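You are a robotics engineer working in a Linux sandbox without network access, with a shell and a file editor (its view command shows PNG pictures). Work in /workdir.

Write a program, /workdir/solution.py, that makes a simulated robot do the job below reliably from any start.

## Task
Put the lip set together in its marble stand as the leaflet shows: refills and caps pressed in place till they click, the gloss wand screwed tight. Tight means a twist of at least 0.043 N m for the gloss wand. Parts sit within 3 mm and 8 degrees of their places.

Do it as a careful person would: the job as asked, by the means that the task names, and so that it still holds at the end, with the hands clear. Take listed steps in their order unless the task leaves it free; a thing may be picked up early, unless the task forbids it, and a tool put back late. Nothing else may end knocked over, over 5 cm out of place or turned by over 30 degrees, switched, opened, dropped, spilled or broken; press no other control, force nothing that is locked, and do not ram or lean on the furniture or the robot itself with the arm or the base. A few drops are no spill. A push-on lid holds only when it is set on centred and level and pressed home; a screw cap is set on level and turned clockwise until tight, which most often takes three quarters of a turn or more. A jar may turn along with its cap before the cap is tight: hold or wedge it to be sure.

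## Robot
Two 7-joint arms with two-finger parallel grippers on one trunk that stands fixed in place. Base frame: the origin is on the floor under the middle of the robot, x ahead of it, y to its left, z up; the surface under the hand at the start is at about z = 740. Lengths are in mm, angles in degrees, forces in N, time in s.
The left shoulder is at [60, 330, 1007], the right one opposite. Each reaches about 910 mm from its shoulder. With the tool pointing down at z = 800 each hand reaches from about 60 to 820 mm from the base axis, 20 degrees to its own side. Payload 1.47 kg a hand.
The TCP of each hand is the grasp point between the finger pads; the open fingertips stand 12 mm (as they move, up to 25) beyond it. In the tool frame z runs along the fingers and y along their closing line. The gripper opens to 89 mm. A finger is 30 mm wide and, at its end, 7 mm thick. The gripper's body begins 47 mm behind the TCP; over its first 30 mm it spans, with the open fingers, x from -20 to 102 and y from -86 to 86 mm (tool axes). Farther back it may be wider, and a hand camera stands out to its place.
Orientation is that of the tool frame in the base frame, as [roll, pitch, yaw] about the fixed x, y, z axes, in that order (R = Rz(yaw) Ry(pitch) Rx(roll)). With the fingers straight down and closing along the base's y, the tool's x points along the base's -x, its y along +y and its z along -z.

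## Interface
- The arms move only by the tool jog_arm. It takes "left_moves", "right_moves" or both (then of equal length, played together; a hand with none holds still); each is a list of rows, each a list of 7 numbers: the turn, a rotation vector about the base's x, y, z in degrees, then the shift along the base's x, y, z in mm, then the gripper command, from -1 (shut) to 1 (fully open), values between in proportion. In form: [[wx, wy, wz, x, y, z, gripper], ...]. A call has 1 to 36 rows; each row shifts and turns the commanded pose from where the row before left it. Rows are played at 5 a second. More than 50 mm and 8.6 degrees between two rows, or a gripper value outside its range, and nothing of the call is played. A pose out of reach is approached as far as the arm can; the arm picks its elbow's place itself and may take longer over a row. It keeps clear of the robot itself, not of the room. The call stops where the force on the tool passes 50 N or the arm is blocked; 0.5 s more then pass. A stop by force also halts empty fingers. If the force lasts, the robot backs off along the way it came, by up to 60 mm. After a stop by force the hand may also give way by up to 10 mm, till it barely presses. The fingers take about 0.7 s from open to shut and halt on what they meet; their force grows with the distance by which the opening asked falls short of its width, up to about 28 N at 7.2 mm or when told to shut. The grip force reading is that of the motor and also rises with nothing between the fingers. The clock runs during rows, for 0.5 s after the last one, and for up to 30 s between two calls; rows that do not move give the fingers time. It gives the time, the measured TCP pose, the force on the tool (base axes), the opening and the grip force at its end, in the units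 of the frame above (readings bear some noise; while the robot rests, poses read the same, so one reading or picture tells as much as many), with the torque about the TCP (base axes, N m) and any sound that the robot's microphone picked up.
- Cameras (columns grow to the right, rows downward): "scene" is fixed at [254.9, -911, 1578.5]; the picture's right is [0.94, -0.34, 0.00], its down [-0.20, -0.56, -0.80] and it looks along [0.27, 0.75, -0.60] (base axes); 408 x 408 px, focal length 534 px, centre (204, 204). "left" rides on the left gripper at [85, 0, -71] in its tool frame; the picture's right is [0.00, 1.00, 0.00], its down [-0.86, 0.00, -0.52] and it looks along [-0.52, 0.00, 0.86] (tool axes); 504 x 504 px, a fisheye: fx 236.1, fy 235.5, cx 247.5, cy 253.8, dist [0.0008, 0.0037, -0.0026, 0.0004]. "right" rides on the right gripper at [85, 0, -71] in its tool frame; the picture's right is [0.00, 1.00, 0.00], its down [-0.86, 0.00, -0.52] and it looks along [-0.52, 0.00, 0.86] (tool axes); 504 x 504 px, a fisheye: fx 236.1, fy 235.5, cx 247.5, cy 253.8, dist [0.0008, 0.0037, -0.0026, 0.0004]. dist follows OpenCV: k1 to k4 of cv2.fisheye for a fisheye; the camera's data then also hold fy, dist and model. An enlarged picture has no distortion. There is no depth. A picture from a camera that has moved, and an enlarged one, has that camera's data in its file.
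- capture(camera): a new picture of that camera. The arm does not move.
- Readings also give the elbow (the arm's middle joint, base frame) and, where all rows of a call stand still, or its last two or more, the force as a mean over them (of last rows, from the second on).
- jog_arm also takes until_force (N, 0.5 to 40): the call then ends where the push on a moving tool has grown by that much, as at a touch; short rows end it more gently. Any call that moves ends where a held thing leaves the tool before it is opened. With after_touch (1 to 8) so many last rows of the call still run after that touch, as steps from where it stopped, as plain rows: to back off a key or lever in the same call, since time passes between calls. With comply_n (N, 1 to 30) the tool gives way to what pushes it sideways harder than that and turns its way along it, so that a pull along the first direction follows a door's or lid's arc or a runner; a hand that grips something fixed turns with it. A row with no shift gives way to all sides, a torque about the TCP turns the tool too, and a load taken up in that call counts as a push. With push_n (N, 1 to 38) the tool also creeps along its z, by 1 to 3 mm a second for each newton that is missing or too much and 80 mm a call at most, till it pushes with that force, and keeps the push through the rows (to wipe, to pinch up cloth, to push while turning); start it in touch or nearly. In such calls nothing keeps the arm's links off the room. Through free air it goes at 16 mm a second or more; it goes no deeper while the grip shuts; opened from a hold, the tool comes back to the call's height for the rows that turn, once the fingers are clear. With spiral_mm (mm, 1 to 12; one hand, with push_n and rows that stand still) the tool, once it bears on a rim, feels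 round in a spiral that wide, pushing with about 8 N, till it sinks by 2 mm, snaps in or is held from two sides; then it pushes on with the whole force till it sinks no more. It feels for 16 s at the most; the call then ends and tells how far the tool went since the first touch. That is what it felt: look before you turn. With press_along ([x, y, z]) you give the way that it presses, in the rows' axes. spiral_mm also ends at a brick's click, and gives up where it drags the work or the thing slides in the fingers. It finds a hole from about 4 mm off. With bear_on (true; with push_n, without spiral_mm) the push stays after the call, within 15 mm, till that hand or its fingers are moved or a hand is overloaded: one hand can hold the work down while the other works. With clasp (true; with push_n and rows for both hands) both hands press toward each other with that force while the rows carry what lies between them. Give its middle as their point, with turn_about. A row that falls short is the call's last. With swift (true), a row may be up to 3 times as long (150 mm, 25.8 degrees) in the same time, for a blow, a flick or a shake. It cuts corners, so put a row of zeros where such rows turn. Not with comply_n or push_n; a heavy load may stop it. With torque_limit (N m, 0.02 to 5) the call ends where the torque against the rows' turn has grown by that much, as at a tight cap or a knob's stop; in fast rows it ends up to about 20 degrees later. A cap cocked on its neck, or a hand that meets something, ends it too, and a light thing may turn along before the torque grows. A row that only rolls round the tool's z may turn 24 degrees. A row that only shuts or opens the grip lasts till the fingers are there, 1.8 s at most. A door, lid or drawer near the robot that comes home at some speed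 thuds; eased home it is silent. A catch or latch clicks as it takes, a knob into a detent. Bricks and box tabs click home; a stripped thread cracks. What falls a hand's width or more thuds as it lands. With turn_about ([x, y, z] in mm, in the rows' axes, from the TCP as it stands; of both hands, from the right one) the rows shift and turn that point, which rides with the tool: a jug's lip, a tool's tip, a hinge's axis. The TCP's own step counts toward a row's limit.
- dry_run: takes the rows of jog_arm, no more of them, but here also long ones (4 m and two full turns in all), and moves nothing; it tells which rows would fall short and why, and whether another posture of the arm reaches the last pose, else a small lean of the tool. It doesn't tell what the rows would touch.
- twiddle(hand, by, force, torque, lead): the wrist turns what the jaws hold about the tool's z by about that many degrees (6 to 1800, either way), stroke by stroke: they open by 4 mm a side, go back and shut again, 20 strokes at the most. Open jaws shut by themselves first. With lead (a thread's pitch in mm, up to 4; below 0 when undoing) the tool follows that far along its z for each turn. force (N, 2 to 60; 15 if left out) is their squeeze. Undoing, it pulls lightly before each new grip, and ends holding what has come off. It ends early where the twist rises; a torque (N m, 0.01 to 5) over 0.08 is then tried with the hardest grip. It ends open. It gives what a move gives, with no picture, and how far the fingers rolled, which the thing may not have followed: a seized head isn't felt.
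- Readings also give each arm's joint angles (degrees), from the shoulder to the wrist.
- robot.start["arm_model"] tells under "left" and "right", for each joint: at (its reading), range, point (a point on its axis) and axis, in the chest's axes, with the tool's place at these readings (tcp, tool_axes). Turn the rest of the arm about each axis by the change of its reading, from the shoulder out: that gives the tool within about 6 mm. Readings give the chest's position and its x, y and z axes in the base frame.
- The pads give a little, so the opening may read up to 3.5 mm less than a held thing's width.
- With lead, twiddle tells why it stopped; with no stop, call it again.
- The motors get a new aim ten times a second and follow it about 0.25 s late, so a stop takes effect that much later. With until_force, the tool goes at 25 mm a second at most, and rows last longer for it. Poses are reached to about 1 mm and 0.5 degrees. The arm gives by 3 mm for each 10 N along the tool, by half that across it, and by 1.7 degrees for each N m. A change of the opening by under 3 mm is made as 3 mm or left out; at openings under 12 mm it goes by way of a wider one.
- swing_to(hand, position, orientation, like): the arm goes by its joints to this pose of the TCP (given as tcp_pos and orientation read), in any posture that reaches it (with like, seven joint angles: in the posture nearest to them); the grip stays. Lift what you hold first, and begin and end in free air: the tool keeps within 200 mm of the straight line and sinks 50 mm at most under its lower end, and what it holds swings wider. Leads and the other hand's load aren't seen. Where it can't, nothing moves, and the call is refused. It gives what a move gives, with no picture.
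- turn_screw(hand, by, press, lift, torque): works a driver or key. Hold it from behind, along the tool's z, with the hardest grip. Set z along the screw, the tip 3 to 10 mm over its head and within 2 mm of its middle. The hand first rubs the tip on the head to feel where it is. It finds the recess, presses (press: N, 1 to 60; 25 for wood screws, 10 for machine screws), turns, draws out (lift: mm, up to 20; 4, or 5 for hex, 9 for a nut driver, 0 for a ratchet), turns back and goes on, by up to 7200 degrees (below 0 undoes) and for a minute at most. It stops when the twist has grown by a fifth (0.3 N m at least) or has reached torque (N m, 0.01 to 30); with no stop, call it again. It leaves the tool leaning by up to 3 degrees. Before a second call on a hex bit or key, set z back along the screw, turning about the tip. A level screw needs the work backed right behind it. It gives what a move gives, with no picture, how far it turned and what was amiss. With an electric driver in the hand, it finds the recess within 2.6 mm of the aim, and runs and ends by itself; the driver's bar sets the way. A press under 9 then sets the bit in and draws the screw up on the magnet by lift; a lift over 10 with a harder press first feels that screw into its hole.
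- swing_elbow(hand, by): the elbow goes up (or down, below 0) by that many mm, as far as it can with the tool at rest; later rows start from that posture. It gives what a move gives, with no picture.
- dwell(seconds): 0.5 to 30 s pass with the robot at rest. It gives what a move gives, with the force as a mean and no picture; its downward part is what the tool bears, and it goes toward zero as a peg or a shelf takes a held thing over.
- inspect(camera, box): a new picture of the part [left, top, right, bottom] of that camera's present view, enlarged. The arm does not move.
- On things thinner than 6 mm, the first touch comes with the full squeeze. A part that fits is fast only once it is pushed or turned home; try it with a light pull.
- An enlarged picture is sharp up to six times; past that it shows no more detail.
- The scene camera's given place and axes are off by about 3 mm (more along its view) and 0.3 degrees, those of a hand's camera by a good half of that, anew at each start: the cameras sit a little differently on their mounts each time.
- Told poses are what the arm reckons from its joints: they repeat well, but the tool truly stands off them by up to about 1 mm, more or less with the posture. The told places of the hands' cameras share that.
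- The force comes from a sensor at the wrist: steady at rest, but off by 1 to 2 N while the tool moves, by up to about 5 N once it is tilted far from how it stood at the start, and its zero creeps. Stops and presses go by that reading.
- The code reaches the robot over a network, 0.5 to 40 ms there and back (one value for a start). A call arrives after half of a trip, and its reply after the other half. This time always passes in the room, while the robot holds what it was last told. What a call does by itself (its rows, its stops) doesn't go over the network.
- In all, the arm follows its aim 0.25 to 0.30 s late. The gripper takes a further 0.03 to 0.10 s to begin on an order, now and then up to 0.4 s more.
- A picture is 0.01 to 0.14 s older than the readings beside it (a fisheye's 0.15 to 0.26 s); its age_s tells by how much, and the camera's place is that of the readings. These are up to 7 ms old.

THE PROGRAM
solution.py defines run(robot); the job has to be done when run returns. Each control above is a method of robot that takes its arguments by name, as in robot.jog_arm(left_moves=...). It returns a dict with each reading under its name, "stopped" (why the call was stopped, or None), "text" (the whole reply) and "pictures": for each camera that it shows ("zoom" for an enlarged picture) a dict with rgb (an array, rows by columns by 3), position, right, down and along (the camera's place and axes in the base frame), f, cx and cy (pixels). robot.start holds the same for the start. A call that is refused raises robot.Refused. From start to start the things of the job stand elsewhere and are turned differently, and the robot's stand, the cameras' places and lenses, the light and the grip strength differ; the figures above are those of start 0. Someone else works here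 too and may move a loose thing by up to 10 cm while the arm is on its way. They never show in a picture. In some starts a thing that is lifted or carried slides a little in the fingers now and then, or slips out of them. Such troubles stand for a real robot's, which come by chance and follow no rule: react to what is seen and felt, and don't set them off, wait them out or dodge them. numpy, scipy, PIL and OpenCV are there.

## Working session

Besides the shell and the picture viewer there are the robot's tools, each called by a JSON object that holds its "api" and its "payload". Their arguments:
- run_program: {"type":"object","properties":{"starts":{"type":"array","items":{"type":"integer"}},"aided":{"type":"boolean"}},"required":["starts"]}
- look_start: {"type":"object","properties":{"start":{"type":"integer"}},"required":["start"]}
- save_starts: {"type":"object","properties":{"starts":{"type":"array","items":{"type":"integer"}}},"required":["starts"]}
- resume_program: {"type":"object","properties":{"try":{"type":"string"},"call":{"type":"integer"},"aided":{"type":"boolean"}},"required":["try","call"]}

Start 0 reads:
t: 0.0
left_tcp_pos: [434.1, 161.2, 1046.2]
left_orientation: [180.0, 0.0, -179.9]
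left_force: [0.0, 0.0, 0.0]
left_wrist_torque: [0.0, 0.0, 0.0]
left_width: 88.8
left_finger_force: 0.0
left_joint angles: [39.9, -13.8, -13.9, 117.9, -3.4, 75.5, -152.7]
left_elbow: [51.9, 352.9, 1304.1]
right_tcp_pos: [434.8, -242.9, 1011.7]
right_orientation: [-180.0, 0.0, -179.9]
right_force: [0.0, 0.0, 0.0]
right_wrist_torque: [0.0, 0.0, 0.0]
right_width: 88.8
right_finger_force: 0.0
right_joint angles: [93.2, -47.3, -59.3, 124.7, -39.4, 85.6, -131.9]
right_elbow: [115.9, -523.8, 1224.9]
chest position: [-0.1, -0.1, 1007.0]
chest axes: [[1.0, 0.0004, 0.0], [-0.0004, 1.0, 0.0], [0.0, 0.0, 1.0]]
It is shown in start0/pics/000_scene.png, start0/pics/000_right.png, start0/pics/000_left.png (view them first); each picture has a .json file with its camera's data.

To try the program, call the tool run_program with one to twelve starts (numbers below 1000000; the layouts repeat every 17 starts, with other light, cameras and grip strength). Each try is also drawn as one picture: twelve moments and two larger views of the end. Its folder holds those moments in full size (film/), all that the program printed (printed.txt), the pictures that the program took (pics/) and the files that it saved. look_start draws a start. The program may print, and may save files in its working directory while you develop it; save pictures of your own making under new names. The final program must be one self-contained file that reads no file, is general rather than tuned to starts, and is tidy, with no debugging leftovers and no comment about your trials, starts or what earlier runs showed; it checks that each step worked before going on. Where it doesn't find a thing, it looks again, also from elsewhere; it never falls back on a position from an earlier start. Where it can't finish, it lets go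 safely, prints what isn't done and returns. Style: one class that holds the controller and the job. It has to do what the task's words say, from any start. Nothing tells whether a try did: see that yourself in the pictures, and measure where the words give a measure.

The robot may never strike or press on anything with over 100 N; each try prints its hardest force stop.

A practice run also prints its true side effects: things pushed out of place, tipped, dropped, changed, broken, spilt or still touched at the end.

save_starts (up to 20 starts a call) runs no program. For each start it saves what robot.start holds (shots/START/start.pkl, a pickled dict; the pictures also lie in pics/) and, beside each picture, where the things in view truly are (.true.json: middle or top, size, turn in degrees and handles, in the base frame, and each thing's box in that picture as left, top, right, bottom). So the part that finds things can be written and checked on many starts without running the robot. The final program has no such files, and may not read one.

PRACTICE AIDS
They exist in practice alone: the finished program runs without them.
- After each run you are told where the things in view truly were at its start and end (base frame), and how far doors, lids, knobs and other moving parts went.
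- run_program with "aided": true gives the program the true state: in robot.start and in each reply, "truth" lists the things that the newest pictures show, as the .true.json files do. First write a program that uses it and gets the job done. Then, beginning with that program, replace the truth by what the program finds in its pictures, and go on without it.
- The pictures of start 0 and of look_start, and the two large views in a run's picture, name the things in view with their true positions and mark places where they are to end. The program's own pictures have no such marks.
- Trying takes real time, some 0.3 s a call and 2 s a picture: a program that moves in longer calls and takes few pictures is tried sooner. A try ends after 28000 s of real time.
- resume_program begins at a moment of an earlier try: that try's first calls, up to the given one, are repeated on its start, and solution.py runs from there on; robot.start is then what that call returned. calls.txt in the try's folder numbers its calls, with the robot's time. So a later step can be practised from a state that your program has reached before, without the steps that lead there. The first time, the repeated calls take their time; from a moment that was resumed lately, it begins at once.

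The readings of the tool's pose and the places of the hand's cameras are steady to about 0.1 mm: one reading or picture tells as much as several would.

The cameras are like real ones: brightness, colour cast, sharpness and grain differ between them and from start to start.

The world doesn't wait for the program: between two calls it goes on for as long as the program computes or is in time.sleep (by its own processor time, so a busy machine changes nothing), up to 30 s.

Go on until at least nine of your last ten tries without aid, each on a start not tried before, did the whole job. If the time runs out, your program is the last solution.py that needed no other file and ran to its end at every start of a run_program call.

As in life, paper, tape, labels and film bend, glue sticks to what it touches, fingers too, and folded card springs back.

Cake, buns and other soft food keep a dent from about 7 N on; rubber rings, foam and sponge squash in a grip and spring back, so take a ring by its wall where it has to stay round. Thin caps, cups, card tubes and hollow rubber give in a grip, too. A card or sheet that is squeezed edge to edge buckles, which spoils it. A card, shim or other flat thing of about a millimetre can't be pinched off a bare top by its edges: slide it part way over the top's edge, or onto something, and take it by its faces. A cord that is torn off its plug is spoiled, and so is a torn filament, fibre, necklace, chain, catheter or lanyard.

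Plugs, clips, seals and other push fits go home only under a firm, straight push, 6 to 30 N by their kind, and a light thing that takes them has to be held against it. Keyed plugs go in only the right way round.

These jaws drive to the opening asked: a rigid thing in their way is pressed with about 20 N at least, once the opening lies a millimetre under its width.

```bash
cd /workdir; ls -laR . | head -50; cat start0/pics/*.json; nproc; free -g; python3 -c "import cv2, scipy, numpy; print(cv2.__version__, scipy.__version__, numpy.__version__)"
```

```text
.:
total 16
drwxr-xr-x  4 agent agent 4096 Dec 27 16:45 .
drwxr-xr-x 22 root  root  4096 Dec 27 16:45 ..
drwxr-xr-x  2 agent agent 4096 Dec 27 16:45 pics
drwxr-xr-x  3 agent agent 4096 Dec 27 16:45 start0

./pics:
total 8
drwxr-xr-x 2 agent agent 4096 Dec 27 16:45 .
drwxr-xr-x 4 agent agent 4096 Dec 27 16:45 ..

./start0:
total 12
drwxr-xr-x 3 agent agent 4096 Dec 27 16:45 .
drwxr-xr-x 4 agent agent 4096 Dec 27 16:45 ..
drwxr-xr-x 2 agent agent 4096 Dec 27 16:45 pics

./start0/pics:
total 812
drwxr-xr-x 2 agent agent   4096 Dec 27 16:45 .
drwxr-xr-x 3 agent agent   4096 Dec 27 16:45 ..
-rw-r--r-- 1 agent agent    270 Jan  1  1970 000_left.json
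-rw-r--r-- 1 agent agent 275431 Jan  1  1970 000_left.png
-rw-r--r-- 1 agent agent    271 Jan  1  1970 000_right.json
-rw-r--r-- 1 agent agent 284478 Jan  1  1970 000_right.png
-rw-r--r-- 1 agent agent    197 Jan  1  1970 000_scene.json
-rw-r--r-- 1 agent agent 242092 Jan  1  1970 000_scene.png
{"position": [348.7, 160.6, 1116.4], "right": [-0.001, 1.0, -0.0009], "down": [0.8558, 0.0013, 0.5173], "along": [0.5173, -0.0003, -0.8558], "f": 236.1, "cx": 247.5, "cy": 253.8, "fy": 235.5, "dist": [0.0008, 0.0037, -0.0026, 0.0004], "model": "fisheye", "age_s": 0.164}{"position": [349.2, -242.3, 1082.6], "right": [-0.0008, 1.0, -0.001], "down": [0.8559, 0.0012, 0.5171], "along": [0.5171, -0.0005, -0.8559], "f": 236.1, "cx": 247.5, "cy": 253.8, "fy": 235.5, "dist": [0.0008, 0.0037, -0.0026, 0.0004], "model": "fisheye", "age_s": 0.246}{"position": [254.9, -911.0, 1578.5], "right": [0.9402, -0.3406, 0.0], "down": [-0.2041, -0.5633, -0.8006], "along": [0.2727, 0.7527, -0.5992], "f": 534.5, "cx": 204.0, "cy": 204.0, "age_s": 0.109}2
               total        used        free      shared  buff/cache   available
Mem:               3           0           3           0           0           3
Swap:              0           0           0
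4.12.0 1.16.1 2.3.5
```

View /workdir/start0/pics/000_scene.png

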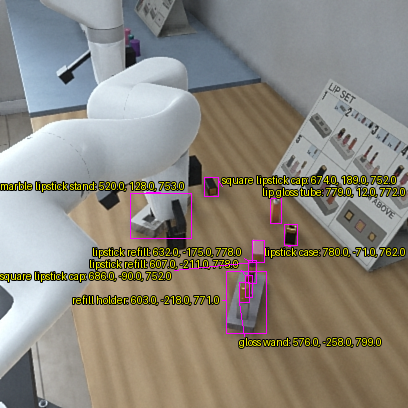

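View /workdir/start0/pics/000_right.png

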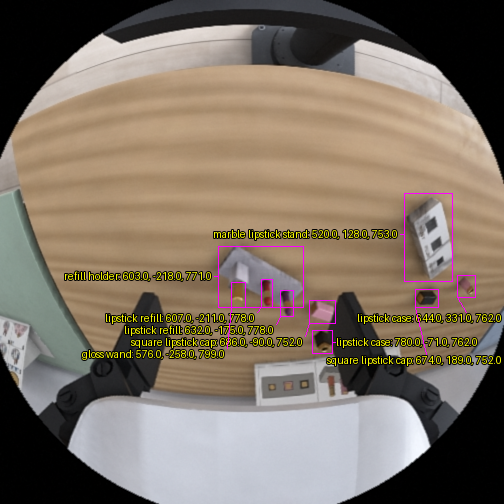

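View /workdir/start0/pics/000_left.png

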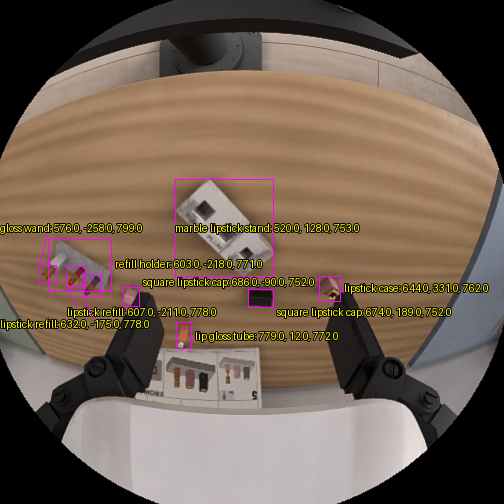

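{"api": "save_starts", "payload": {"starts": [0,1,2,3,4,5,6,7,8,9,10,11,12,13,14,15,16]}}

```text
shots/0: start.pkl, pics/000_scene.true.json, pics/000_right.true.json, pics/000_left.true.json
shots/1: start.pkl, pics/000_scene.true.json, pics/000_right.true.json, pics/000_left.true.json
shots/2: start.pkl, pics/000_scene.true.json, pics/000_right.true.json, pics/000_left.true.json
shots/3: start.pkl, pics/000_scene.true.json, pics/000_right.true.json, pics/000_left.true.json
shots/4: start.pkl, pics/000_scene.true.json, pics/000_right.true.json, pics/000_left.true.json
shots/5: start.pkl, pics/000_scene.true.json, pics/000_right.true.json, pics/000_left.true.json
shots/6: start.pkl, pics/000_scene.true.json, pics/000_right.true.json, pics/000_left.true.json
shots/7: start.pkl, pics/000_scene.true.json, pics/000_right.true.json, pics/000_left.true.json
shots/8: start.pkl, pics/000_scene.true.json, pics/000_right.true.json, pics/000_left.true.json
shots/9: start.pkl, pics/000_scene.true.json, pics/000_right.true.json, pics/000_left.true.json
shots/10: start.pkl, pics/000_scene.true.json, pics/000_right.true.json, pics/000_left.true.json
shots/11: start.pkl, pics/000_scene.true.json, pics/000_right.true.json, pics/000_left.true.json
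shots/12: start.pkl, pics/000_scene.true.json, pics/000_right.true.json, pics/000_left.true.json
shots/13: start.pkl, pics/000_scene.true.json, pics/000_right.true.json, pics/000_left.true.json
shots/14: start.pkl, pics/000_scene.true.json, pics/000_right.true.json, pics/000_left.true.json
shots/15: start.pkl, pics/000_scene.true.json, pics/000_right.true.json, pics/000_left.true.json
shots/16: start.pkl, pics/000_scene.true.json, pics/000_right.true.json, pics/000_left.true.json
```

{"api": "look_start", "payload": {"start": 1}}

```text
t: 0.0
left_tcp_pos: [452.5, 97.5, 1039.2]
left_orientation: [-180.0, 0.1, -180.0]
left_force: [0.0, 0.0, 0.0]
left_wrist_torque: [0.0, 0.0, 0.0]
left_width: 88.7
left_finger_force: 0.1
left_joint angles: [27.5, -4.5, 3.1, 110.1, 0.2, 74.3, -149.6]
left_elbow: [85.1, 314.1, 1303.1]
right_tcp_pos: [497.9, -325.6, 985.6]
right_orientation: [-180.0, 0.0, -179.9]
right_force: [0.0, 0.0, 0.0]
right_wrist_torque: [0.0, 0.0, 0.0]
right_width: 88.7
right_finger_force: 0.0
right_joint angles: [82.5, -27.5, -71.3, 119.9, -27.4, 71.7, -157.4]
right_elbow: [94.1, -455.9, 1275.2]
chest position: [-0.1, 0.2, 1007.0]
chest axes: [[1.0, 0.0004, 0.0], [-0.0004, 1.0, 0.0], [0.0, 0.0, 1.0]]
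pictures: runs/002_start1/pics/000_scene.png, runs/002_start1/pics/000_right.png, runs/002_start1/pics/000_left.png
```

```bash
cd /workdir; cat shots/0/pics/000_scene.true.json; echo; cat shots/0/pics/000_left.true.json; echo; python3 -c "
import pickle
d=pickle.load(open('shots/0/start.pkl','rb'))
for k,v in d.items():
    if k!='pictures': print(k, v)
print({k:{a:(b.shape if hasattr(b,'shape') else b) for a,b in v.items()} for k,v in d['pictures'].items()})
"
```

```text
{"time_s": 0.0, "things": [{"name": "marble lipstick stand", "centre": [520.0, 128.0, 753.0], "size": [170.0, 72.0, 26.0], "yaw": 40.0, "tilt": 0, "foot_top_z": [740.0, 766.0], "box": [130, 193, 191, 238]}, {"name": "lipstick case", "centre": [780.0, -71.0, 762.0], "size": [25.0, 25.0, 44.0], "yaw": -34.0, "tilt": 0, "foot_top_z": [740.0, 784.0], "box": [284, 224, 297, 245]}, {"name": "lipstick case", "centre": [644.0, 331.0, 762.0], "size": [25.0, 25.0, 44.0], "yaw": 54.0, "tilt": 0, "foot_top_z": [740.0, 784.0]}, {"name": "lip gloss tube", "centre": [779.0, 12.0, 772.0], "size": [18.0, 18.0, 65.0], "yaw": -103.0, "tilt": 0, "foot_top_z": [740.0, 805.0], "box": [270, 198, 281, 223]}, {"name": "lipstick refill", "centre": [607.0, -211.0, 778.0], "size": [14.0, 14.0, 68.0], "yaw": -124.0, "tilt": 0, "foot_top_z": [744.0, 811.0], "box": [245, 275, 252, 297]}, {"name": "square lipstick cap", "centre": [674.0, 189.0, 752.0], "size": [25.0, 25.0, 48.0], "yaw": 85.0, "tilt": 90, "foot_top_z": [740.0, 765.0], "box": [204, 177, 218, 196]}, {"name": "lipstick refill", "centre": [632.0, -175.0, 778.0], "size": [14.0, 14.0, 68.0], "yaw": -124.0, "tilt": 0, "foot_top_z": [744.0, 811.0], "box": [248, 260, 256, 283]}, {"name": "square lipstick cap", "centre": [686.0, -90.0, 752.0], "size": [25.0, 25.0, 48.0], "yaw":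 64.0, "tilt": 90, "foot_top_z": [740.0, 765.0], "box": [252, 240, 264, 262]}, {"name": "gloss wand", "centre": [576.0, -258.0, 799.0], "size": [19.0, 19.0, 81.0], "yaw": -124.0, "tilt": 0, "foot_top_z": [759.0, 840.0], "box": [239, 282, 249, 302]}, {"name": "refill holder", "centre": [603.0, -218.0, 771.0], "size": [150.0, 56.0, 62.0], "yaw": -124.0, "tilt": 0, "foot_top_z": [740.0, 802.0], "box": [226, 271, 266, 333]}]}
{"time_s": 0.0, "things": [{"name": "marble lipstick stand", "centre": [520.0, 128.0, 753.0], "size": [170.0, 72.0, 26.0], "yaw": 40.0, "tilt": 0, "foot_top_z": [740.0, 766.0], "box": [175, 179, 273, 276]}, {"name": "lipstick case", "centre": [780.0, -71.0, 762.0], "size": [25.0, 25.0, 44.0], "yaw": -34.0, "tilt": 0, "foot_top_z": [740.0, 784.0]}, {"name": "lipstick case", "centre": [644.0, 331.0, 762.0], "size": [25.0, 25.0, 44.0], "yaw": 54.0, "tilt": 0, "foot_top_z": [740.0, 784.0], "box": [319, 276, 340, 301]}, {"name": "lip gloss tube", "centre": [779.0, 12.0, 772.0], "size": [18.0, 18.0, 65.0], "yaw": -103.0, "tilt": 0, "foot_top_z": [740.0, 805.0], "box": [176, 322, 191, 348]}, {"name": "lipstick refill", "centre": [607.0, -211.0, 778.0], "size": [14.0, 14.0, 68.0], "yaw": -124.0, "tilt": 0, "foot_top_z": [744.0, 811.0], "box": [67, 266, 85, 287]}, {"name": "square lipstick cap", "centre": [674.0, 189.0, 752.0], "size": [25.0, 25.0, 48.0], "yaw": 85.0, "tilt": 90, "foot_top_z": [740.0, 765.0], "box": [248, 289, 273, 307]}, {"name": "lipstick refill", "centre": [632.0, -175.0, 778.0], "size": [14.0, 14.0, 68.0], "yaw": -124.0, "tilt": 0, "foot_top_z": [744.0, 811.0], "box": [83, 275, 101, 297]}, {"name": "square lipstick cap", "centre": [686.0, -90.0, 752.0], "size": [25.0, 25.0, 48.0], "yaw": 64.0, "tilt": 90, "foot_top_z": [740.0, 765.0], "box":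 [123, 287, 139, 306]}, {"name": "gloss wand", "centre": [576.0, -258.0, 799.0], "size": [19.0, 19.0, 81.0], "yaw": -124.0, "tilt": 0, "foot_top_z": [759.0, 840.0], "box": [39, 265, 56, 283]}, {"name": "refill holder", "centre": [603.0, -218.0, 771.0], "size": [150.0, 56.0, 62.0], "yaw": -124.0, "tilt": 0, "foot_top_z": [740.0, 802.0], "box": [48, 239, 111, 291]}]}
stopped None
text t: 0.0
left_tcp_pos: [434.1, 161.2, 1046.2]
left_orientation: [180.0, 0.0, -179.9]
left_force: [0.0, 0.0, 0.0]
left_wrist_torque: [0.0, 0.0, 0.0]
left_width: 88.8
left_finger_force: 0.0
left_joint angles: [39.9, -13.8, -13.9, 117.9, -3.4, 75.5, -152.7]
left_elbow: [51.9, 352.9, 1304.1]
right_tcp_pos: [434.8, -242.9, 1011.7]
right_orientation: [-180.0, 0.0, -179.9]
right_force: [0.0, 0.0, 0.0]
right_wrist_torque: [0.0, 0.0, 0.0]
right_width: 88.8
right_finger_force: 0.0
right_joint angles: [93.2, -47.3, -59.3, 124.7, -39.4, 85.6, -131.9]
right_elbow: [115.9, -523.8, 1224.9]
chest position: [-0.1, -0.1, 1007.0]
chest axes: [[1.0, 0.0004, 0.0], [-0.0004, 1.0, 0.0], [0.0, 0.0, 1.0]]
t 0.0
left_tcp_pos [434.1, 161.2, 1046.2]
left_orientation [180.0, 0.0, -179.9]
left_force [0.0, 0.0, 0.0]
left_wrist_torque [0.0, 0.0, 0.0]
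left_width 88.8
left_finger_force 0.0
left_joint angles [39.9, -13.8, -13.9, 117.9, -3.4, 75.5, -152.7]
left_elbow [51.9, 352.9, 1304.1]
right_tcp_pos [434.8, -242.9, 1011.7]
right_orientation [-180.0, 0.0, -179.9]
right_force [0.0, 0.0, 0.0]
right_wrist_torque [0.0, 0.0, 0.0]
right_width 88.8
right_finger_force 0.0
right_joint angles [93.2, -47.3, -59.3, 124.7, -39.4, 85.6, -131.9]
right_elbow [115.9, -523.8, 1224.9]
chest position [-0.1, -0.1, 1007.0]
chest axes [[1.0, 0.0004, 0.0], [-0.0004, 1.0, 0.0], [0.0, 0.0, 1.0]]
arm_model {'left': {'at': [39.91, -13.81, -13.87, 117.93, -3.38, 75.5, -152.67], 'range': [[-175.0, 175.0], [-116.0, 118.0], [-175.0, 175.0], [-3.0, 181.0], [-175.0, 175.0], [-95.0, 178.0], [-175.0, 175.0]], 'point': [[60.0, 330.0, 0.0], [60.0, 330.0, 0.0], [6.4, 374.9, 284.5], [52.4, 352.8, 296.7], [366.4, 196.0, 286.0], [366.4, 196.0, 286.0], [434.0, 161.1, 189.0]], 'axis': [[0.0, 0.0, -1.0], [0.6416, 0.767, 0.0], [0.1831, -0.1532, -0.9711], [0.4444, 0.894, -0.0572], [-0.8605, 0.4438, 0.2501], [0.4583, 0.8888, -0.0001], [-0.0003, 0.0003, 1.0]], 'slides': [False, False, False, False, False, False, False], 'tcp': [434.0, 161.1, 39.2], 'tool_axes': [[-1.0, -0.0009, -0.0003], [-0.0009, 1.0, -0.0003], [0.0003, -0.0003, -1.0]]}, 'right': {'at': [93.24, -47.34, -59.29, 124.71, -39.38, 85.57, -131.94], 'range': [[-175.0, 175.0], [-116.0, 118.0], [-175.0, 175.0], [-3.0, 181.0], [-175.0, 175.0], [-95.0, 178.0], [-175.0, 175.0]], 'point': [[60.0, -330.0, 0.0], [60.0, -330.0, 0.0], [72.2, -545.1, 198.6], [116.2, -524.4, 218.3], [384.0, -299.7, 251.6], [384.0, -299.7, 251.6], [434.8, -243.2, 154.6]], 'axis': [[0.0, 0.0, 1.0], [-0.9984, -0.0564, 0.0], [0.0415, -0.7342, 0.6777], [-0.5427, 0.5529, 0.6323], [0.666, 0.7419, -0.0772], [-0.7442, 0.668, -0.0004], [0.0003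, -0.0002, -1.0]], 'slides': [False, False, False, False, False, False, False], 'tcp': [434.8, -243.2, 4.8], 'tool_axes': [[-1.0, -0.0005, -0.0003], [-0.0005, 1.0, -0.0002], [0.0003, -0.0002, -1.0]]}}
{'scene': {'position': (3,), 'right': (3,), 'down': (3,), 'along': (3,), 'f': 534.5, 'cx': 204.0, 'cy': 204.0, 'age_s': 0.109, 'rgb': (408, 408, 3)}, 'right': {'position': (3,), 'right': (3,), 'down': (3,), 'along': (3,), 'f': 236.1, 'cx': 247.5, 'cy': 253.8, 'fy': 235.5, 'dist': (4,), 'model': 'fisheye', 'age_s': 0.246, 'rgb': (504, 504, 3)}, 'left': {'position': (3,), 'right': (3,), 'down': (3,), 'along': (3,), 'f': 236.1, 'cx': 247.5, 'cy': 253.8, 'fy': 235.5, 'dist': (4,), 'model': 'fisheye', 'age_s': 0.164, 'rgb': (504, 504, 3)}}
```

View /workdir/runs/002_start1/pics/000_scene.png

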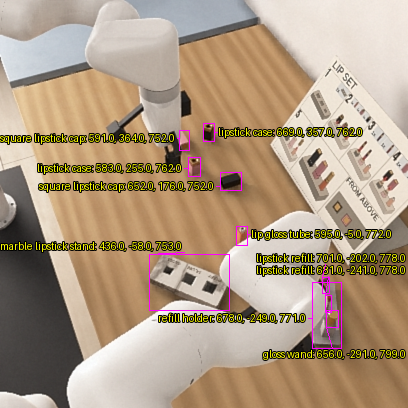

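View /workdir/runs/002_start1/pics/000_left.png

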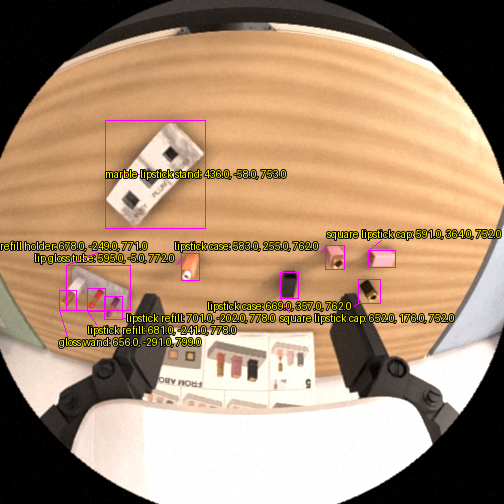

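```bash
cd /workdir; cat > lay.py <<'E'
import json,glob
for s in range(17):
    seen={}
    for c in ['scene','left','right']:
        for t in json.load(open(f'shots/{s}/pics/000_{c}.true.json'))['things']:
            seen[(t['name'],tuple(t['centre']))]=t
    print('start',s)
    for k,t in sorted(seen.items()):
        print('   ',t['name'],t['centre'],t['size'],t['yaw'],t['tilt'],t['foot_top_z'], {a:b for a,b in t.items() if a not in('name','centre','size','yaw','tilt','foot_top_z','box')})
E
python3 lay.py; python3 -c "
import pickle,numpy as np
from PIL import Image
for c in ['scene','left','right']:
    ims=[pickle.load(open(f'shots/{s}/start.pkl','rb'))['pictures'][c]['rgb'] for s in range(17)]
    h=ims[0].shape[0]
    print([i.shape for i in ims][:17])
    for part,(a,b) in enumerate([(0,9),(9,17)]):
        M=Image.new('RGB',(3*h,3*h))
        for i,im in enumerate(ims[a:b]): M.paste(Image.fromarray(im),((i%3)*h,(i//3)*h))
        M.save(f'pics/all_{c}_{part}.png')
"
```

```text
start 0
    gloss wand [576.0, -258.0, 799.0] [19.0, 19.0, 81.0] -124.0 0 [759.0, 840.0] {}
    lip gloss tube [779.0, 12.0, 772.0] [18.0, 18.0, 65.0] -103.0 0 [740.0, 805.0] {}
    lipstick case [644.0, 331.0, 762.0] [25.0, 25.0, 44.0] 54.0 0 [740.0, 784.0] {}
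    lipstick case [780.0, -71.0, 762.0] [25.0, 25.0, 44.0] -34.0 0 [740.0, 784.0] {}
    lipstick refill [607.0, -211.0, 778.0] [14.0, 14.0, 68.0] -124.0 0 [744.0, 811.0] {}
    lipstick refill [632.0, -175.0, 778.0] [14.0, 14.0, 68.0] -124.0 0 [744.0, 811.0] {}
    marble lipstick stand [520.0, 128.0, 753.0] [170.0, 72.0, 26.0] 40.0 0 [740.0, 766.0] {}
    refill holder [603.0, -218.0, 771.0] [150.0, 56.0, 62.0] -124.0 0 [740.0, 802.0] {}
    square lipstick cap [674.0, 189.0, 752.0] [25.0, 25.0, 48.0] 85.0 90 [740.0, 765.0] {}
    square lipstick cap [686.0, -90.0, 752.0] [25.0, 25.0, 48.0] 64.0 90 [740.0, 765.0] {}
start 1
    gloss wand [656.0, -291.0, 799.0] [19.0, 19.0, 81.0] -117.0 0 [759.0, 840.0] {}
    lip gloss tube [595.0, -5.0, 772.0] [18.0, 18.0, 65.0] 93.0 0 [740.0, 805.0] {}
    lipstick case [583.0, 255.0, 762.0] [25.0, 25.0, 44.0] 95.0 0 [740.0, 784.0] {}
    lipstick case [669.0, 357.0, 762.0] [25.0, 25.0, 44.0] -45.0 0 [740.0, 784.0] {}
    lipstick refill [681.0, -241.0, 778.0] [14.0, 14.0, 68.0] -117.0 0 [744.0, 811.0] {}
    lipstick refill [701.0, -202.0, 778.0] [14.0, 14.0, 68.0] -117.0 0 [744.0, 811.0] {}
    marble lipstick stand [436.0, -58.0, 753.0] [170.0, 72.0, 26.0] 131.0 0 [740.0, 766.0] {}
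    refill holder [678.0, -249.0, 771.0] [150.0, 56.0, 62.0] -117.0 0 [740.0, 802.0] {}
    square lipstick cap [591.0, 364.0, 752.0] [25.0, 25.0, 48.0] 91.0 90 [740.0, 765.0] {}
    square lipstick cap [652.0, 176.0, 752.0] [25.0, 25.0, 48.0] 179.0 90 [740.0, 765.0] {}
start 2
    gloss wand [551.0, -304.0, 799.0] [19.0, 19.0, 81.0] -54.0 0 [759.0, 840.0] {}
    lip gloss tube [562.0, 137.0, 772.0] [18.0, 18.0, 65.0] 63.0 0 [740.0, 805.0] {}
    lipstick case [502.0, -103.0, 762.0] [25.0, 25.0, 44.0] -104.0 0 [740.0, 784.0] {}
    lipstick case [575.0, 63.0, 762.0] [25.0, 25.0, 44.0] 14.0 0 [740.0, 784.0] {}
    lipstick refill [492.0, -224.0, 778.0] [14.0, 14.0, 68.0] -54.0 0 [744.0, 811.0] {}
    lipstick refill [518.0, -259.0, 778.0] [14.0, 14.0, 68.0] -54.0 0 [744.0, 811.0] {}
    marble lipstick stand [736.0, -222.0, 753.0] [170.0, 72.0, 26.0] -83.0 0 [740.0, 766.0] {}
    refill holder [523.0, -266.0, 771.0] [150.0, 56.0, 62.0] -54.0 0 [740.0, 802.0] {}
    square lipstick cap [568.0, -61.0, 752.0] [25.0, 25.0, 48.0] -145.0 90 [740.0, 765.0] {}
    square lipstick cap [701.0, -36.0, 752.0] [25.0, 25.0, 48.0] 177.0 90 [740.0, 765.0] {}
start 3
    gloss wand [480.0, -293.0, 799.0] [19.0, 19.0, 81.0] -128.0 0 [759.0, 840.0] {}
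    lip gloss tube [658.0, -284.0, 772.0] [18.0, 18.0, 65.0] 48.0 0 [740.0, 805.0] {}
    lipstick case [455.0, 13.0, 762.0] [25.0, 25.0, 44.0] -100.0 0 [740.0, 784.0] {}
    lipstick case [543.0, 254.0, 762.0] [25.0, 25.0, 44.0] -39.0 0 [740.0, 784.0] {}
    lipstick refill [514.0, -249.0, 778.0] [14.0, 14.0, 68.0] -128.0 0 [744.0, 811.0] {}
    lipstick refill [541.0, -214.0, 778.0] [14.0, 14.0, 68.0] -128.0 0 [744.0, 811.0] {}
    marble lipstick stand [639.0, 45.0, 753.0] [170.0, 72.0, 26.0] 158.0 0 [740.0, 766.0] {}
    refill holder [510.0, -255.0, 771.0] [150.0, 56.0, 62.0] -128.0 0 [740.0, 802.0] {}
    square lipstick cap [583.0, 163.0, 752.0] [25.0, 25.0, 48.0] -89.0 90 [740.0, 765.0] {}
    square lipstick cap [759.0, 155.0, 752.0] [25.0, 25.0, 48.0] -27.0 90 [740.0, 765.0] {}
start 4
    gloss wand [669.0, -85.0, 799.0] [19.0, 19.0, 81.0] -62.0 0 [759.0, 840.0] {}
    lip gloss tube [676.0, 274.0, 772.0] [18.0, 18.0, 65.0] -90.0 0 [740.0, 805.0] {}
    lipstick case [485.0, 192.0, 762.0] [25.0, 25.0, 44.0] -89.0 0 [740.0, 784.0] {}
    lipstick case [783.0, 398.0, 762.0] [25.0, 25.0, 44.0] -76.0 0 [740.0, 784.0] {}
    lipstick refill [622.0, 3.0, 778.0] [14.0, 14.0, 68.0] -62.0 0 [744.0, 811.0] {}
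    lipstick refill [643.0, -36.0, 778.0] [14.0, 14.0, 68.0] -62.0 0 [744.0, 811.0] {}
    marble lipstick stand [384.0, 65.0, 753.0] [170.0, 72.0, 26.0] 25.0 0 [740.0, 766.0] {}
    refill holder [646.0, -43.0, 771.0] [150.0, 56.0, 62.0] -62.0 0 [740.0, 802.0] {}
    square lipstick cap [497.0, 338.0, 752.0] [25.0, 25.0, 48.0] 55.0 90 [740.0, 765.0] {}
    square lipstick cap [620.0, 317.0, 752.0] [25.0, 25.0, 48.0] 130.0 90 [740.0, 765.0] {}
start 5
    gloss wand [666.0, -269.0, 799.0] [19.0, 19.0, 81.0] -109.0 0 [759.0, 840.0] {}
    lip gloss tube [445.0, -233.0, 772.0] [18.0, 18.0, 65.0] 48.0 0 [740.0, 805.0] {}
    lipstick case [504.0, -110.0, 762.0] [25.0, 25.0, 44.0] -75.0 0 [740.0, 784.0] {}
    lipstick case [574.0, 283.0, 762.0] [25.0, 25.0, 44.0] 100.0 0 [740.0, 784.0] {}
    lipstick refill [684.0, -216.0, 778.0] [14.0, 14.0, 68.0] -109.0 0 [744.0, 811.0] {}
    lipstick refill [698.0, -175.0, 778.0] [14.0, 14.0, 68.0] -109.0 0 [744.0, 811.0] {}
    marble lipstick stand [570.0, 62.0, 753.0] [170.0, 72.0, 26.0] 41.0 0 [740.0, 766.0] {}
    refill holder [682.0, -224.0, 771.0] [150.0, 56.0, 62.0] -109.0 0 [740.0, 802.0] {}
    square lipstick cap [655.0, 262.0, 752.0] [25.0, 25.0, 48.0] 136.0 90 [740.0, 765.0] {}
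    square lipstick cap [755.0, 159.0, 752.0] [25.0, 25.0, 48.0] -149.0 90 [740.0, 765.0] {}
start 6
    gloss wand [611.0, -207.0, 799.0] [19.0, 19.0, 81.0] -60.0 0 [759.0, 840.0] {}
    lip gloss tube [719.0, -152.0, 772.0] [18.0, 18.0, 65.0] -92.0 0 [740.0, 805.0] {}
    lipstick case [554.0, 227.0, 762.0] [25.0, 25.0, 44.0] -97.0 0 [740.0, 784.0] {}
    lipstick case [730.0, 109.0, 762.0] [25.0, 25.0, 44.0] 23.0 0 [740.0, 784.0] {}
    lipstick refill [561.0, -120.0, 778.0] [14.0, 14.0, 68.0] -60.0 0 [744.0, 811.0] {}
    lipstick refill [583.0, -158.0, 778.0] [14.0, 14.0, 68.0] -60.0 0 [744.0, 811.0] {}
    marble lipstick stand [603.0, -16.0, 753.0] [170.0, 72.0, 26.0] 9.0 0 [740.0, 766.0] {}
    refill holder [587.0, -165.0, 771.0] [150.0, 56.0, 62.0] -60.0 0 [740.0, 802.0] {}
    square lipstick cap [395.0, 224.0, 752.0] [25.0, 25.0, 48.0] -69.0 90 [740.0, 765.0] {}
    square lipstick cap [579.0, 79.0, 752.0] [25.0, 25.0, 48.0] 20.0 90 [740.0, 765.0] {}
start 7
    gloss wand [567.0, -310.0, 799.0] [19.0, 19.0, 81.0] -113.0 0 [759.0, 840.0] {}
    lip gloss tube [679.0, -128.0, 772.0] [18.0, 18.0, 65.0] 24.0 0 [740.0, 805.0] {}
    lipstick case [599.0, 277.0, 762.0] [25.0, 25.0, 44.0] 12.0 0 [740.0, 784.0] {}
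    lipstick case [617.0, 165.0, 762.0] [25.0, 25.0, 44.0] -164.0 0 [740.0, 784.0] {}
    lipstick refill [588.0, -258.0, 778.0] [14.0, 14.0, 68.0] -113.0 0 [744.0, 811.0] {}
    lipstick refill [605.0, -217.0, 778.0] [14.0, 14.0, 68.0] -113.0 0 [744.0, 811.0] {}
    marble lipstick stand [490.0, 29.0, 753.0] [170.0, 72.0, 26.0] -46.0 0 [740.0, 766.0] {}
    refill holder [585.0, -265.0, 771.0] [150.0, 56.0, 62.0] -113.0 0 [740.0, 802.0] {}
    square lipstick cap [665.0, 19.0, 752.0] [25.0, 25.0, 48.0] 176.0 90 [740.0, 765.0] {}
    square lipstick cap [694.0, 254.0, 752.0] [25.0, 25.0, 48.0] -174.0 90 [740.0, 765.0] {}
start 8
    gloss wand [567.0, -193.0, 799.0] [19.0, 19.0, 81.0] -68.0 0 [759.0, 840.0] {}
    lip gloss tube [659.0, -325.0, 772.0] [18.0, 18.0, 65.0] -169.0 0 [740.0, 805.0] {}
    lipstick case [558.0, 44.0, 762.0] [25.0, 25.0, 44.0] 164.0 0 [740.0, 784.0] {}
    lipstick case [746.0, 71.0, 762.0] [25.0, 25.0, 44.0] 143.0 0 [740.0, 784.0] {}
    lipstick refill [529.0, -101.0, 778.0] [14.0, 14.0, 68.0] -68.0 0 [744.0, 811.0] {}
    lipstick refill [546.0, -141.0, 778.0] [14.0, 14.0, 68.0] -68.0 0 [744.0, 811.0] {}
    marble lipstick stand [629.0, 183.0, 753.0] [170.0, 72.0, 26.0] -57.0 0 [740.0, 766.0] {}
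    refill holder [549.0, -149.0, 771.0] [150.0, 56.0, 62.0] -68.0 0 [740.0, 802.0] {}
    square lipstick cap [501.0, 267.0, 752.0] [25.0, 25.0, 48.0] -49.0 90 [740.0, 765.0] {}
    square lipstick cap [715.0, 333.0, 752.0] [25.0, 25.0, 48.0] -164.0 90 [740.0, 765.0] {}
start 9
    gloss wand [760.0, -356.0, 799.0] [19.0, 19.0, 81.0] -77.0 0 [759.0, 840.0] {}
    lip gloss tube [557.0, -365.0, 772.0] [18.0, 18.0, 65.0] 13.0 0 [740.0, 805.0] {}
    lipstick case [594.0, -178.0, 762.0] [25.0, 25.0, 44.0] 64.0 0 [740.0, 784.0] {}
    lipstick case [659.0, 299.0, 762.0] [25.0, 25.0, 44.0] -132.0 0 [740.0, 784.0] {}
    lipstick refill [737.0, -259.0, 778.0] [14.0, 14.0, 68.0] -77.0 0 [744.0, 811.0] {}
    lipstick refill [747.0, -301.0, 778.0] [14.0, 14.0, 68.0] -77.0 0 [744.0, 811.0] {}
    marble lipstick stand [641.0, 34.0, 753.0] [170.0, 72.0, 26.0] 0.0 0 [740.0, 766.0] {}
    refill holder [749.0, -309.0, 771.0] [150.0, 56.0, 62.0] -77.0 0 [740.0, 802.0] {}
    square lipstick cap [424.0, 5.0, 752.0] [25.0, 25.0, 48.0] -121.0 90 [740.0, 765.0] {}
    square lipstick cap [483.0, -60.0, 752.0] [25.0, 25.0, 48.0] 87.0 90 [740.0, 765.0] {}
start 10
    gloss wand [690.0, -140.0, 799.0] [19.0, 19.0, 81.0] -94.0 0 [759.0, 840.0] {}
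    lip gloss tube [507.0, 184.0, 772.0] [18.0, 18.0, 65.0] -116.0 0 [740.0, 805.0] {}
    lipstick case [588.0, 167.0, 762.0] [25.0, 25.0, 44.0] -30.0 0 [740.0, 784.0] {}
    lipstick case [867.0, 394.0, 762.0] [25.0, 25.0, 44.0] -126.0 0 [740.0, 784.0] {}
    lipstick refill [694.0, -84.0, 778.0] [14.0, 14.0, 68.0] -94.0 0 [744.0, 811.0] {}
    lipstick refill [697.0, -40.0, 778.0] [14.0, 14.0, 68.0] -94.0 0 [744.0, 811.0] {}
    marble lipstick stand [776.0, 270.0, 753.0] [170.0, 72.0, 26.0] 55.0 0 [740.0, 766.0] {}
    refill holder [694.0, -92.0, 771.0] [150.0, 56.0, 62.0] -94.0 0 [740.0, 802.0] {}
    square lipstick cap [597.0, 336.0, 752.0] [25.0, 25.0, 48.0] -28.0 90 [740.0, 765.0] {}
    square lipstick cap [771.0, 56.0, 752.0] [25.0, 25.0, 48.0] -99.0 90 [740.0, 765.0] {}
start 11
    gloss wand [623.0, -152.0, 799.0] [19.0, 19.0, 81.0] -103.0 0 [759.0, 840.0] {}
    lip gloss tube [742.0, -77.0, 772.0] [18.0, 18.0, 65.0] -163.0 0 [740.0, 805.0] {}
    lipstick case [518.0, -51.0, 762.0] [25.0, 25.0, 44.0] -36.0 0 [740.0, 784.0] {}
    lipstick case [589.0, 14.0, 762.0] [25.0, 25.0, 44.0] 80.0 0 [740.0, 784.0] {}
    lipstick refill [636.0, -98.0, 778.0] [14.0, 14.0, 68.0] -103.0 0 [744.0, 811.0] {}
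    lipstick refill [646.0, -55.0, 778.0] [14.0, 14.0, 68.0] -103.0 0 [744.0, 811.0] {}
    marble lipstick stand [526.0, 103.0, 753.0] [170.0, 72.0, 26.0] -177.0 0 [740.0, 766.0] {}
    refill holder [634.0, -106.0, 771.0] [150.0, 56.0, 62.0] -103.0 0 [740.0, 802.0] {}
    square lipstick cap [573.0, 216.0, 752.0] [25.0, 25.0, 48.0] -157.0 90 [740.0, 765.0] {}
    square lipstick cap [750.0, 113.0, 752.0] [25.0, 25.0, 48.0] 177.0 90 [740.0, 765.0] {}
start 12
    gloss wand [670.0, -298.0, 799.0] [19.0, 19.0, 81.0] -60.0 0 [759.0, 840.0] {}
    lip gloss tube [594.0, 47.0, 772.0] [18.0, 18.0, 65.0] -30.0 0 [740.0, 805.0] {}
    lipstick case [427.0, 258.0, 762.0] [25.0, 25.0, 44.0] 111.0 0 [740.0, 784.0] {}
    lipstick case [723.0, 300.0, 762.0] [25.0, 25.0, 44.0] -81.0 0 [740.0, 784.0] {}
    lipstick refill [620.0, -211.0, 778.0] [14.0, 14.0, 68.0] -60.0 0 [744.0, 811.0] {}
    lipstick refill [642.0, -249.0, 778.0] [14.0, 14.0, 68.0] -60.0 0 [744.0, 811.0] {}
    marble lipstick stand [645.0, -66.0, 753.0] [170.0, 72.0, 26.0] 10.0 0 [740.0, 766.0] {}
    refill holder [646.0, -256.0, 771.0] [150.0, 56.0, 62.0] -60.0 0 [740.0, 802.0] {}
    square lipstick cap [520.0, 151.0, 752.0] [25.0, 25.0, 48.0] -46.0 90 [740.0, 765.0] {}
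    square lipstick cap [719.0, 95.0, 752.0] [25.0, 25.0, 48.0] 175.0 90 [740.0, 765.0] {}
start 13
    gloss wand [652.0, -192.0, 799.0] [19.0, 19.0, 81.0] -62.0 0 [759.0, 840.0] {}
    lip gloss tube [673.0, -31.0, 772.0] [18.0, 18.0, 65.0] -154.0 0 [740.0, 805.0] {}
    lipstick case [641.0, 275.0, 762.0] [25.0, 25.0, 44.0] 60.0 0 [740.0, 784.0] {}
    lipstick case [686.0, 159.0, 762.0] [25.0, 25.0, 44.0] 146.0 0 [740.0, 784.0] {}
    lipstick refill [605.0, -104.0, 778.0] [14.0, 14.0, 68.0] -62.0 0 [744.0, 811.0] {}
    lipstick refill [626.0, -143.0, 778.0] [14.0, 14.0, 68.0] -62.0 0 [744.0, 811.0] {}
    marble lipstick stand [502.0, 57.0, 753.0] [170.0, 72.0, 26.0] 92.0 0 [740.0, 766.0] {}
    refill holder [630.0, -150.0, 771.0] [150.0, 56.0, 62.0] -62.0 0 [740.0, 802.0] {}
    square lipstick cap [516.0, 292.0, 752.0] [25.0, 25.0, 48.0] 73.0 90 [740.0, 765.0] {}
    square lipstick cap [758.0, 254.0, 752.0] [25.0, 25.0, 48.0] 101.0 90 [740.0, 765.0] {}
start 14
    gloss wand [685.0, -347.0, 799.0] [19.0, 19.0, 81.0] -114.0 0 [759.0, 840.0] {}
    lip gloss tube [802.0, -8.0, 772.0] [18.0, 18.0, 65.0] -176.0 0 [740.0, 805.0] {}
    lipstick case [489.0, 276.0, 762.0] [25.0, 25.0, 44.0] 179.0 0 [740.0, 784.0] {}
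    lipstick case [713.0, 13.0, 762.0] [25.0, 25.0, 44.0] 66.0 0 [740.0, 784.0] {}
    lipstick refill [708.0, -296.0, 778.0] [14.0, 14.0, 68.0] -114.0 0 [744.0, 811.0] {}
    lipstick refill [727.0, -256.0, 778.0] [14.0, 14.0, 68.0] -114.0 0 [744.0, 811.0] {}
    marble lipstick stand [580.0, 42.0, 753.0] [170.0, 72.0, 26.0] 152.0 0 [740.0, 766.0] {}
    refill holder [705.0, -303.0, 771.0] [150.0, 56.0, 62.0] -114.0 0 [740.0, 802.0] {}
    square lipstick cap [591.0, 219.0, 752.0] [25.0, 25.0, 48.0] -77.0 90 [740.0, 765.0] {}
    square lipstick cap [740.0, -71.0, 752.0] [25.0, 25.0, 48.0] -9.0 90 [740.0, 765.0] {}
start 15
    gloss wand [591.0, -41.0, 799.0] [19.0, 19.0, 81.0] -62.0 0 [759.0, 840.0] {}
    lip gloss tube [744.0, -94.0, 772.0] [18.0, 18.0, 65.0] -73.0 0 [740.0, 805.0] {}
    lipstick case [681.0, 167.0, 762.0] [25.0, 25.0, 44.0] -68.0 0 [740.0, 784.0] {}
    lipstick case [749.0, 197.0, 762.0] [25.0, 25.0, 44.0] -48.0 0 [740.0, 784.0] {}
    lipstick refill [544.0, 47.0, 778.0] [14.0, 14.0, 68.0] -62.0 0 [744.0, 811.0] {}
    lipstick refill [564.0, 9.0, 778.0] [14.0, 14.0, 68.0] -62.0 0 [744.0, 811.0] {}
    marble lipstick stand [406.0, 271.0, 753.0] [170.0, 72.0, 26.0] -50.0 0 [740.0, 766.0] {}
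    square lipstick cap [557.0, 368.0, 752.0] [25.0, 25.0, 48.0] 148.0 90 [740.0, 765.0] {}
    square lipstick cap [678.0, -27.0, 752.0] [25.0, 25.0, 48.0] -58.0 90 [740.0, 765.0] {}
start 16
    gloss wand [666.0, -275.0, 799.0] [19.0, 19.0, 81.0] -58.0 0 [759.0, 840.0] {}
    lip gloss tube [721.0, -96.0, 772.0] [18.0, 18.0, 65.0] 108.0 0 [740.0, 805.0] {}
    lipstick case [376.0, 14.0, 762.0] [25.0, 25.0, 44.0] -131.0 0 [740.0, 784.0] {}
    lipstick case [546.0, 225.0, 762.0] [25.0, 25.0, 44.0] 37.0 0 [740.0, 784.0] {}
    lipstick refill [614.0, -190.0, 778.0] [14.0, 14.0, 68.0] -58.0 0 [744.0, 811.0] {}
    lipstick refill [637.0, -227.0, 778.0] [14.0, 14.0, 68.0] -58.0 0 [744.0, 811.0] {}
    marble lipstick stand [594.0, 10.0, 753.0] [170.0, 72.0, 26.0] -56.0 0 [740.0, 766.0] {}
    refill holder [641.0, -234.0, 771.0] [150.0, 56.0, 62.0] -58.0 0 [740.0, 802.0] {}
    square lipstick cap [548.0, 437.0, 752.0] [25.0, 25.0, 48.0] -130.0 90 [740.0, 765.0] {}
    square lipstick cap [716.0, 37.0, 752.0] [25.0, 25.0, 48.0] 78.0 90 [740.0, 765.0] {}
[(408, 408, 3), (408, 408, 3), (408, 408, 3), (408, 408, 3), (408, 408, 3), (408, 408, 3), (408, 408, 3), (408, 408, 3), (408, 408, 3), (408, 408, 3), (408, 408, 3), (408, 408, 3), (408, 408, 3), (408, 408, 3), (408, 408, 3), (408, 408, 3), (408, 408, 3)]
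[(504, 504, 3), (504, 504, 3), (504, 504, 3), (504, 504, 3), (504, 504, 3), (504, 504, 3), (504, 504, 3), (504, 504, 3), (504, 504, 3), (504, 504, 3), (504, 504, 3), (504, 504, 3), (504, 504, 3), (504, 504, 3), (504, 504, 3), (504, 504, 3), (504, 504, 3)]
[(504, 504, 3), (504, 504, 3), (504, 504, 3), (504, 504, 3), (504, 504, 3), (504, 504, 3), (504, 504, 3), (504, 504, 3), (504, 504, 3), (504, 504, 3), (504, 504, 3), (504, 504, 3), (504, 504, 3), (504, 504, 3), (504, 504, 3), (504, 504, 3), (504, 504, 3)]
```

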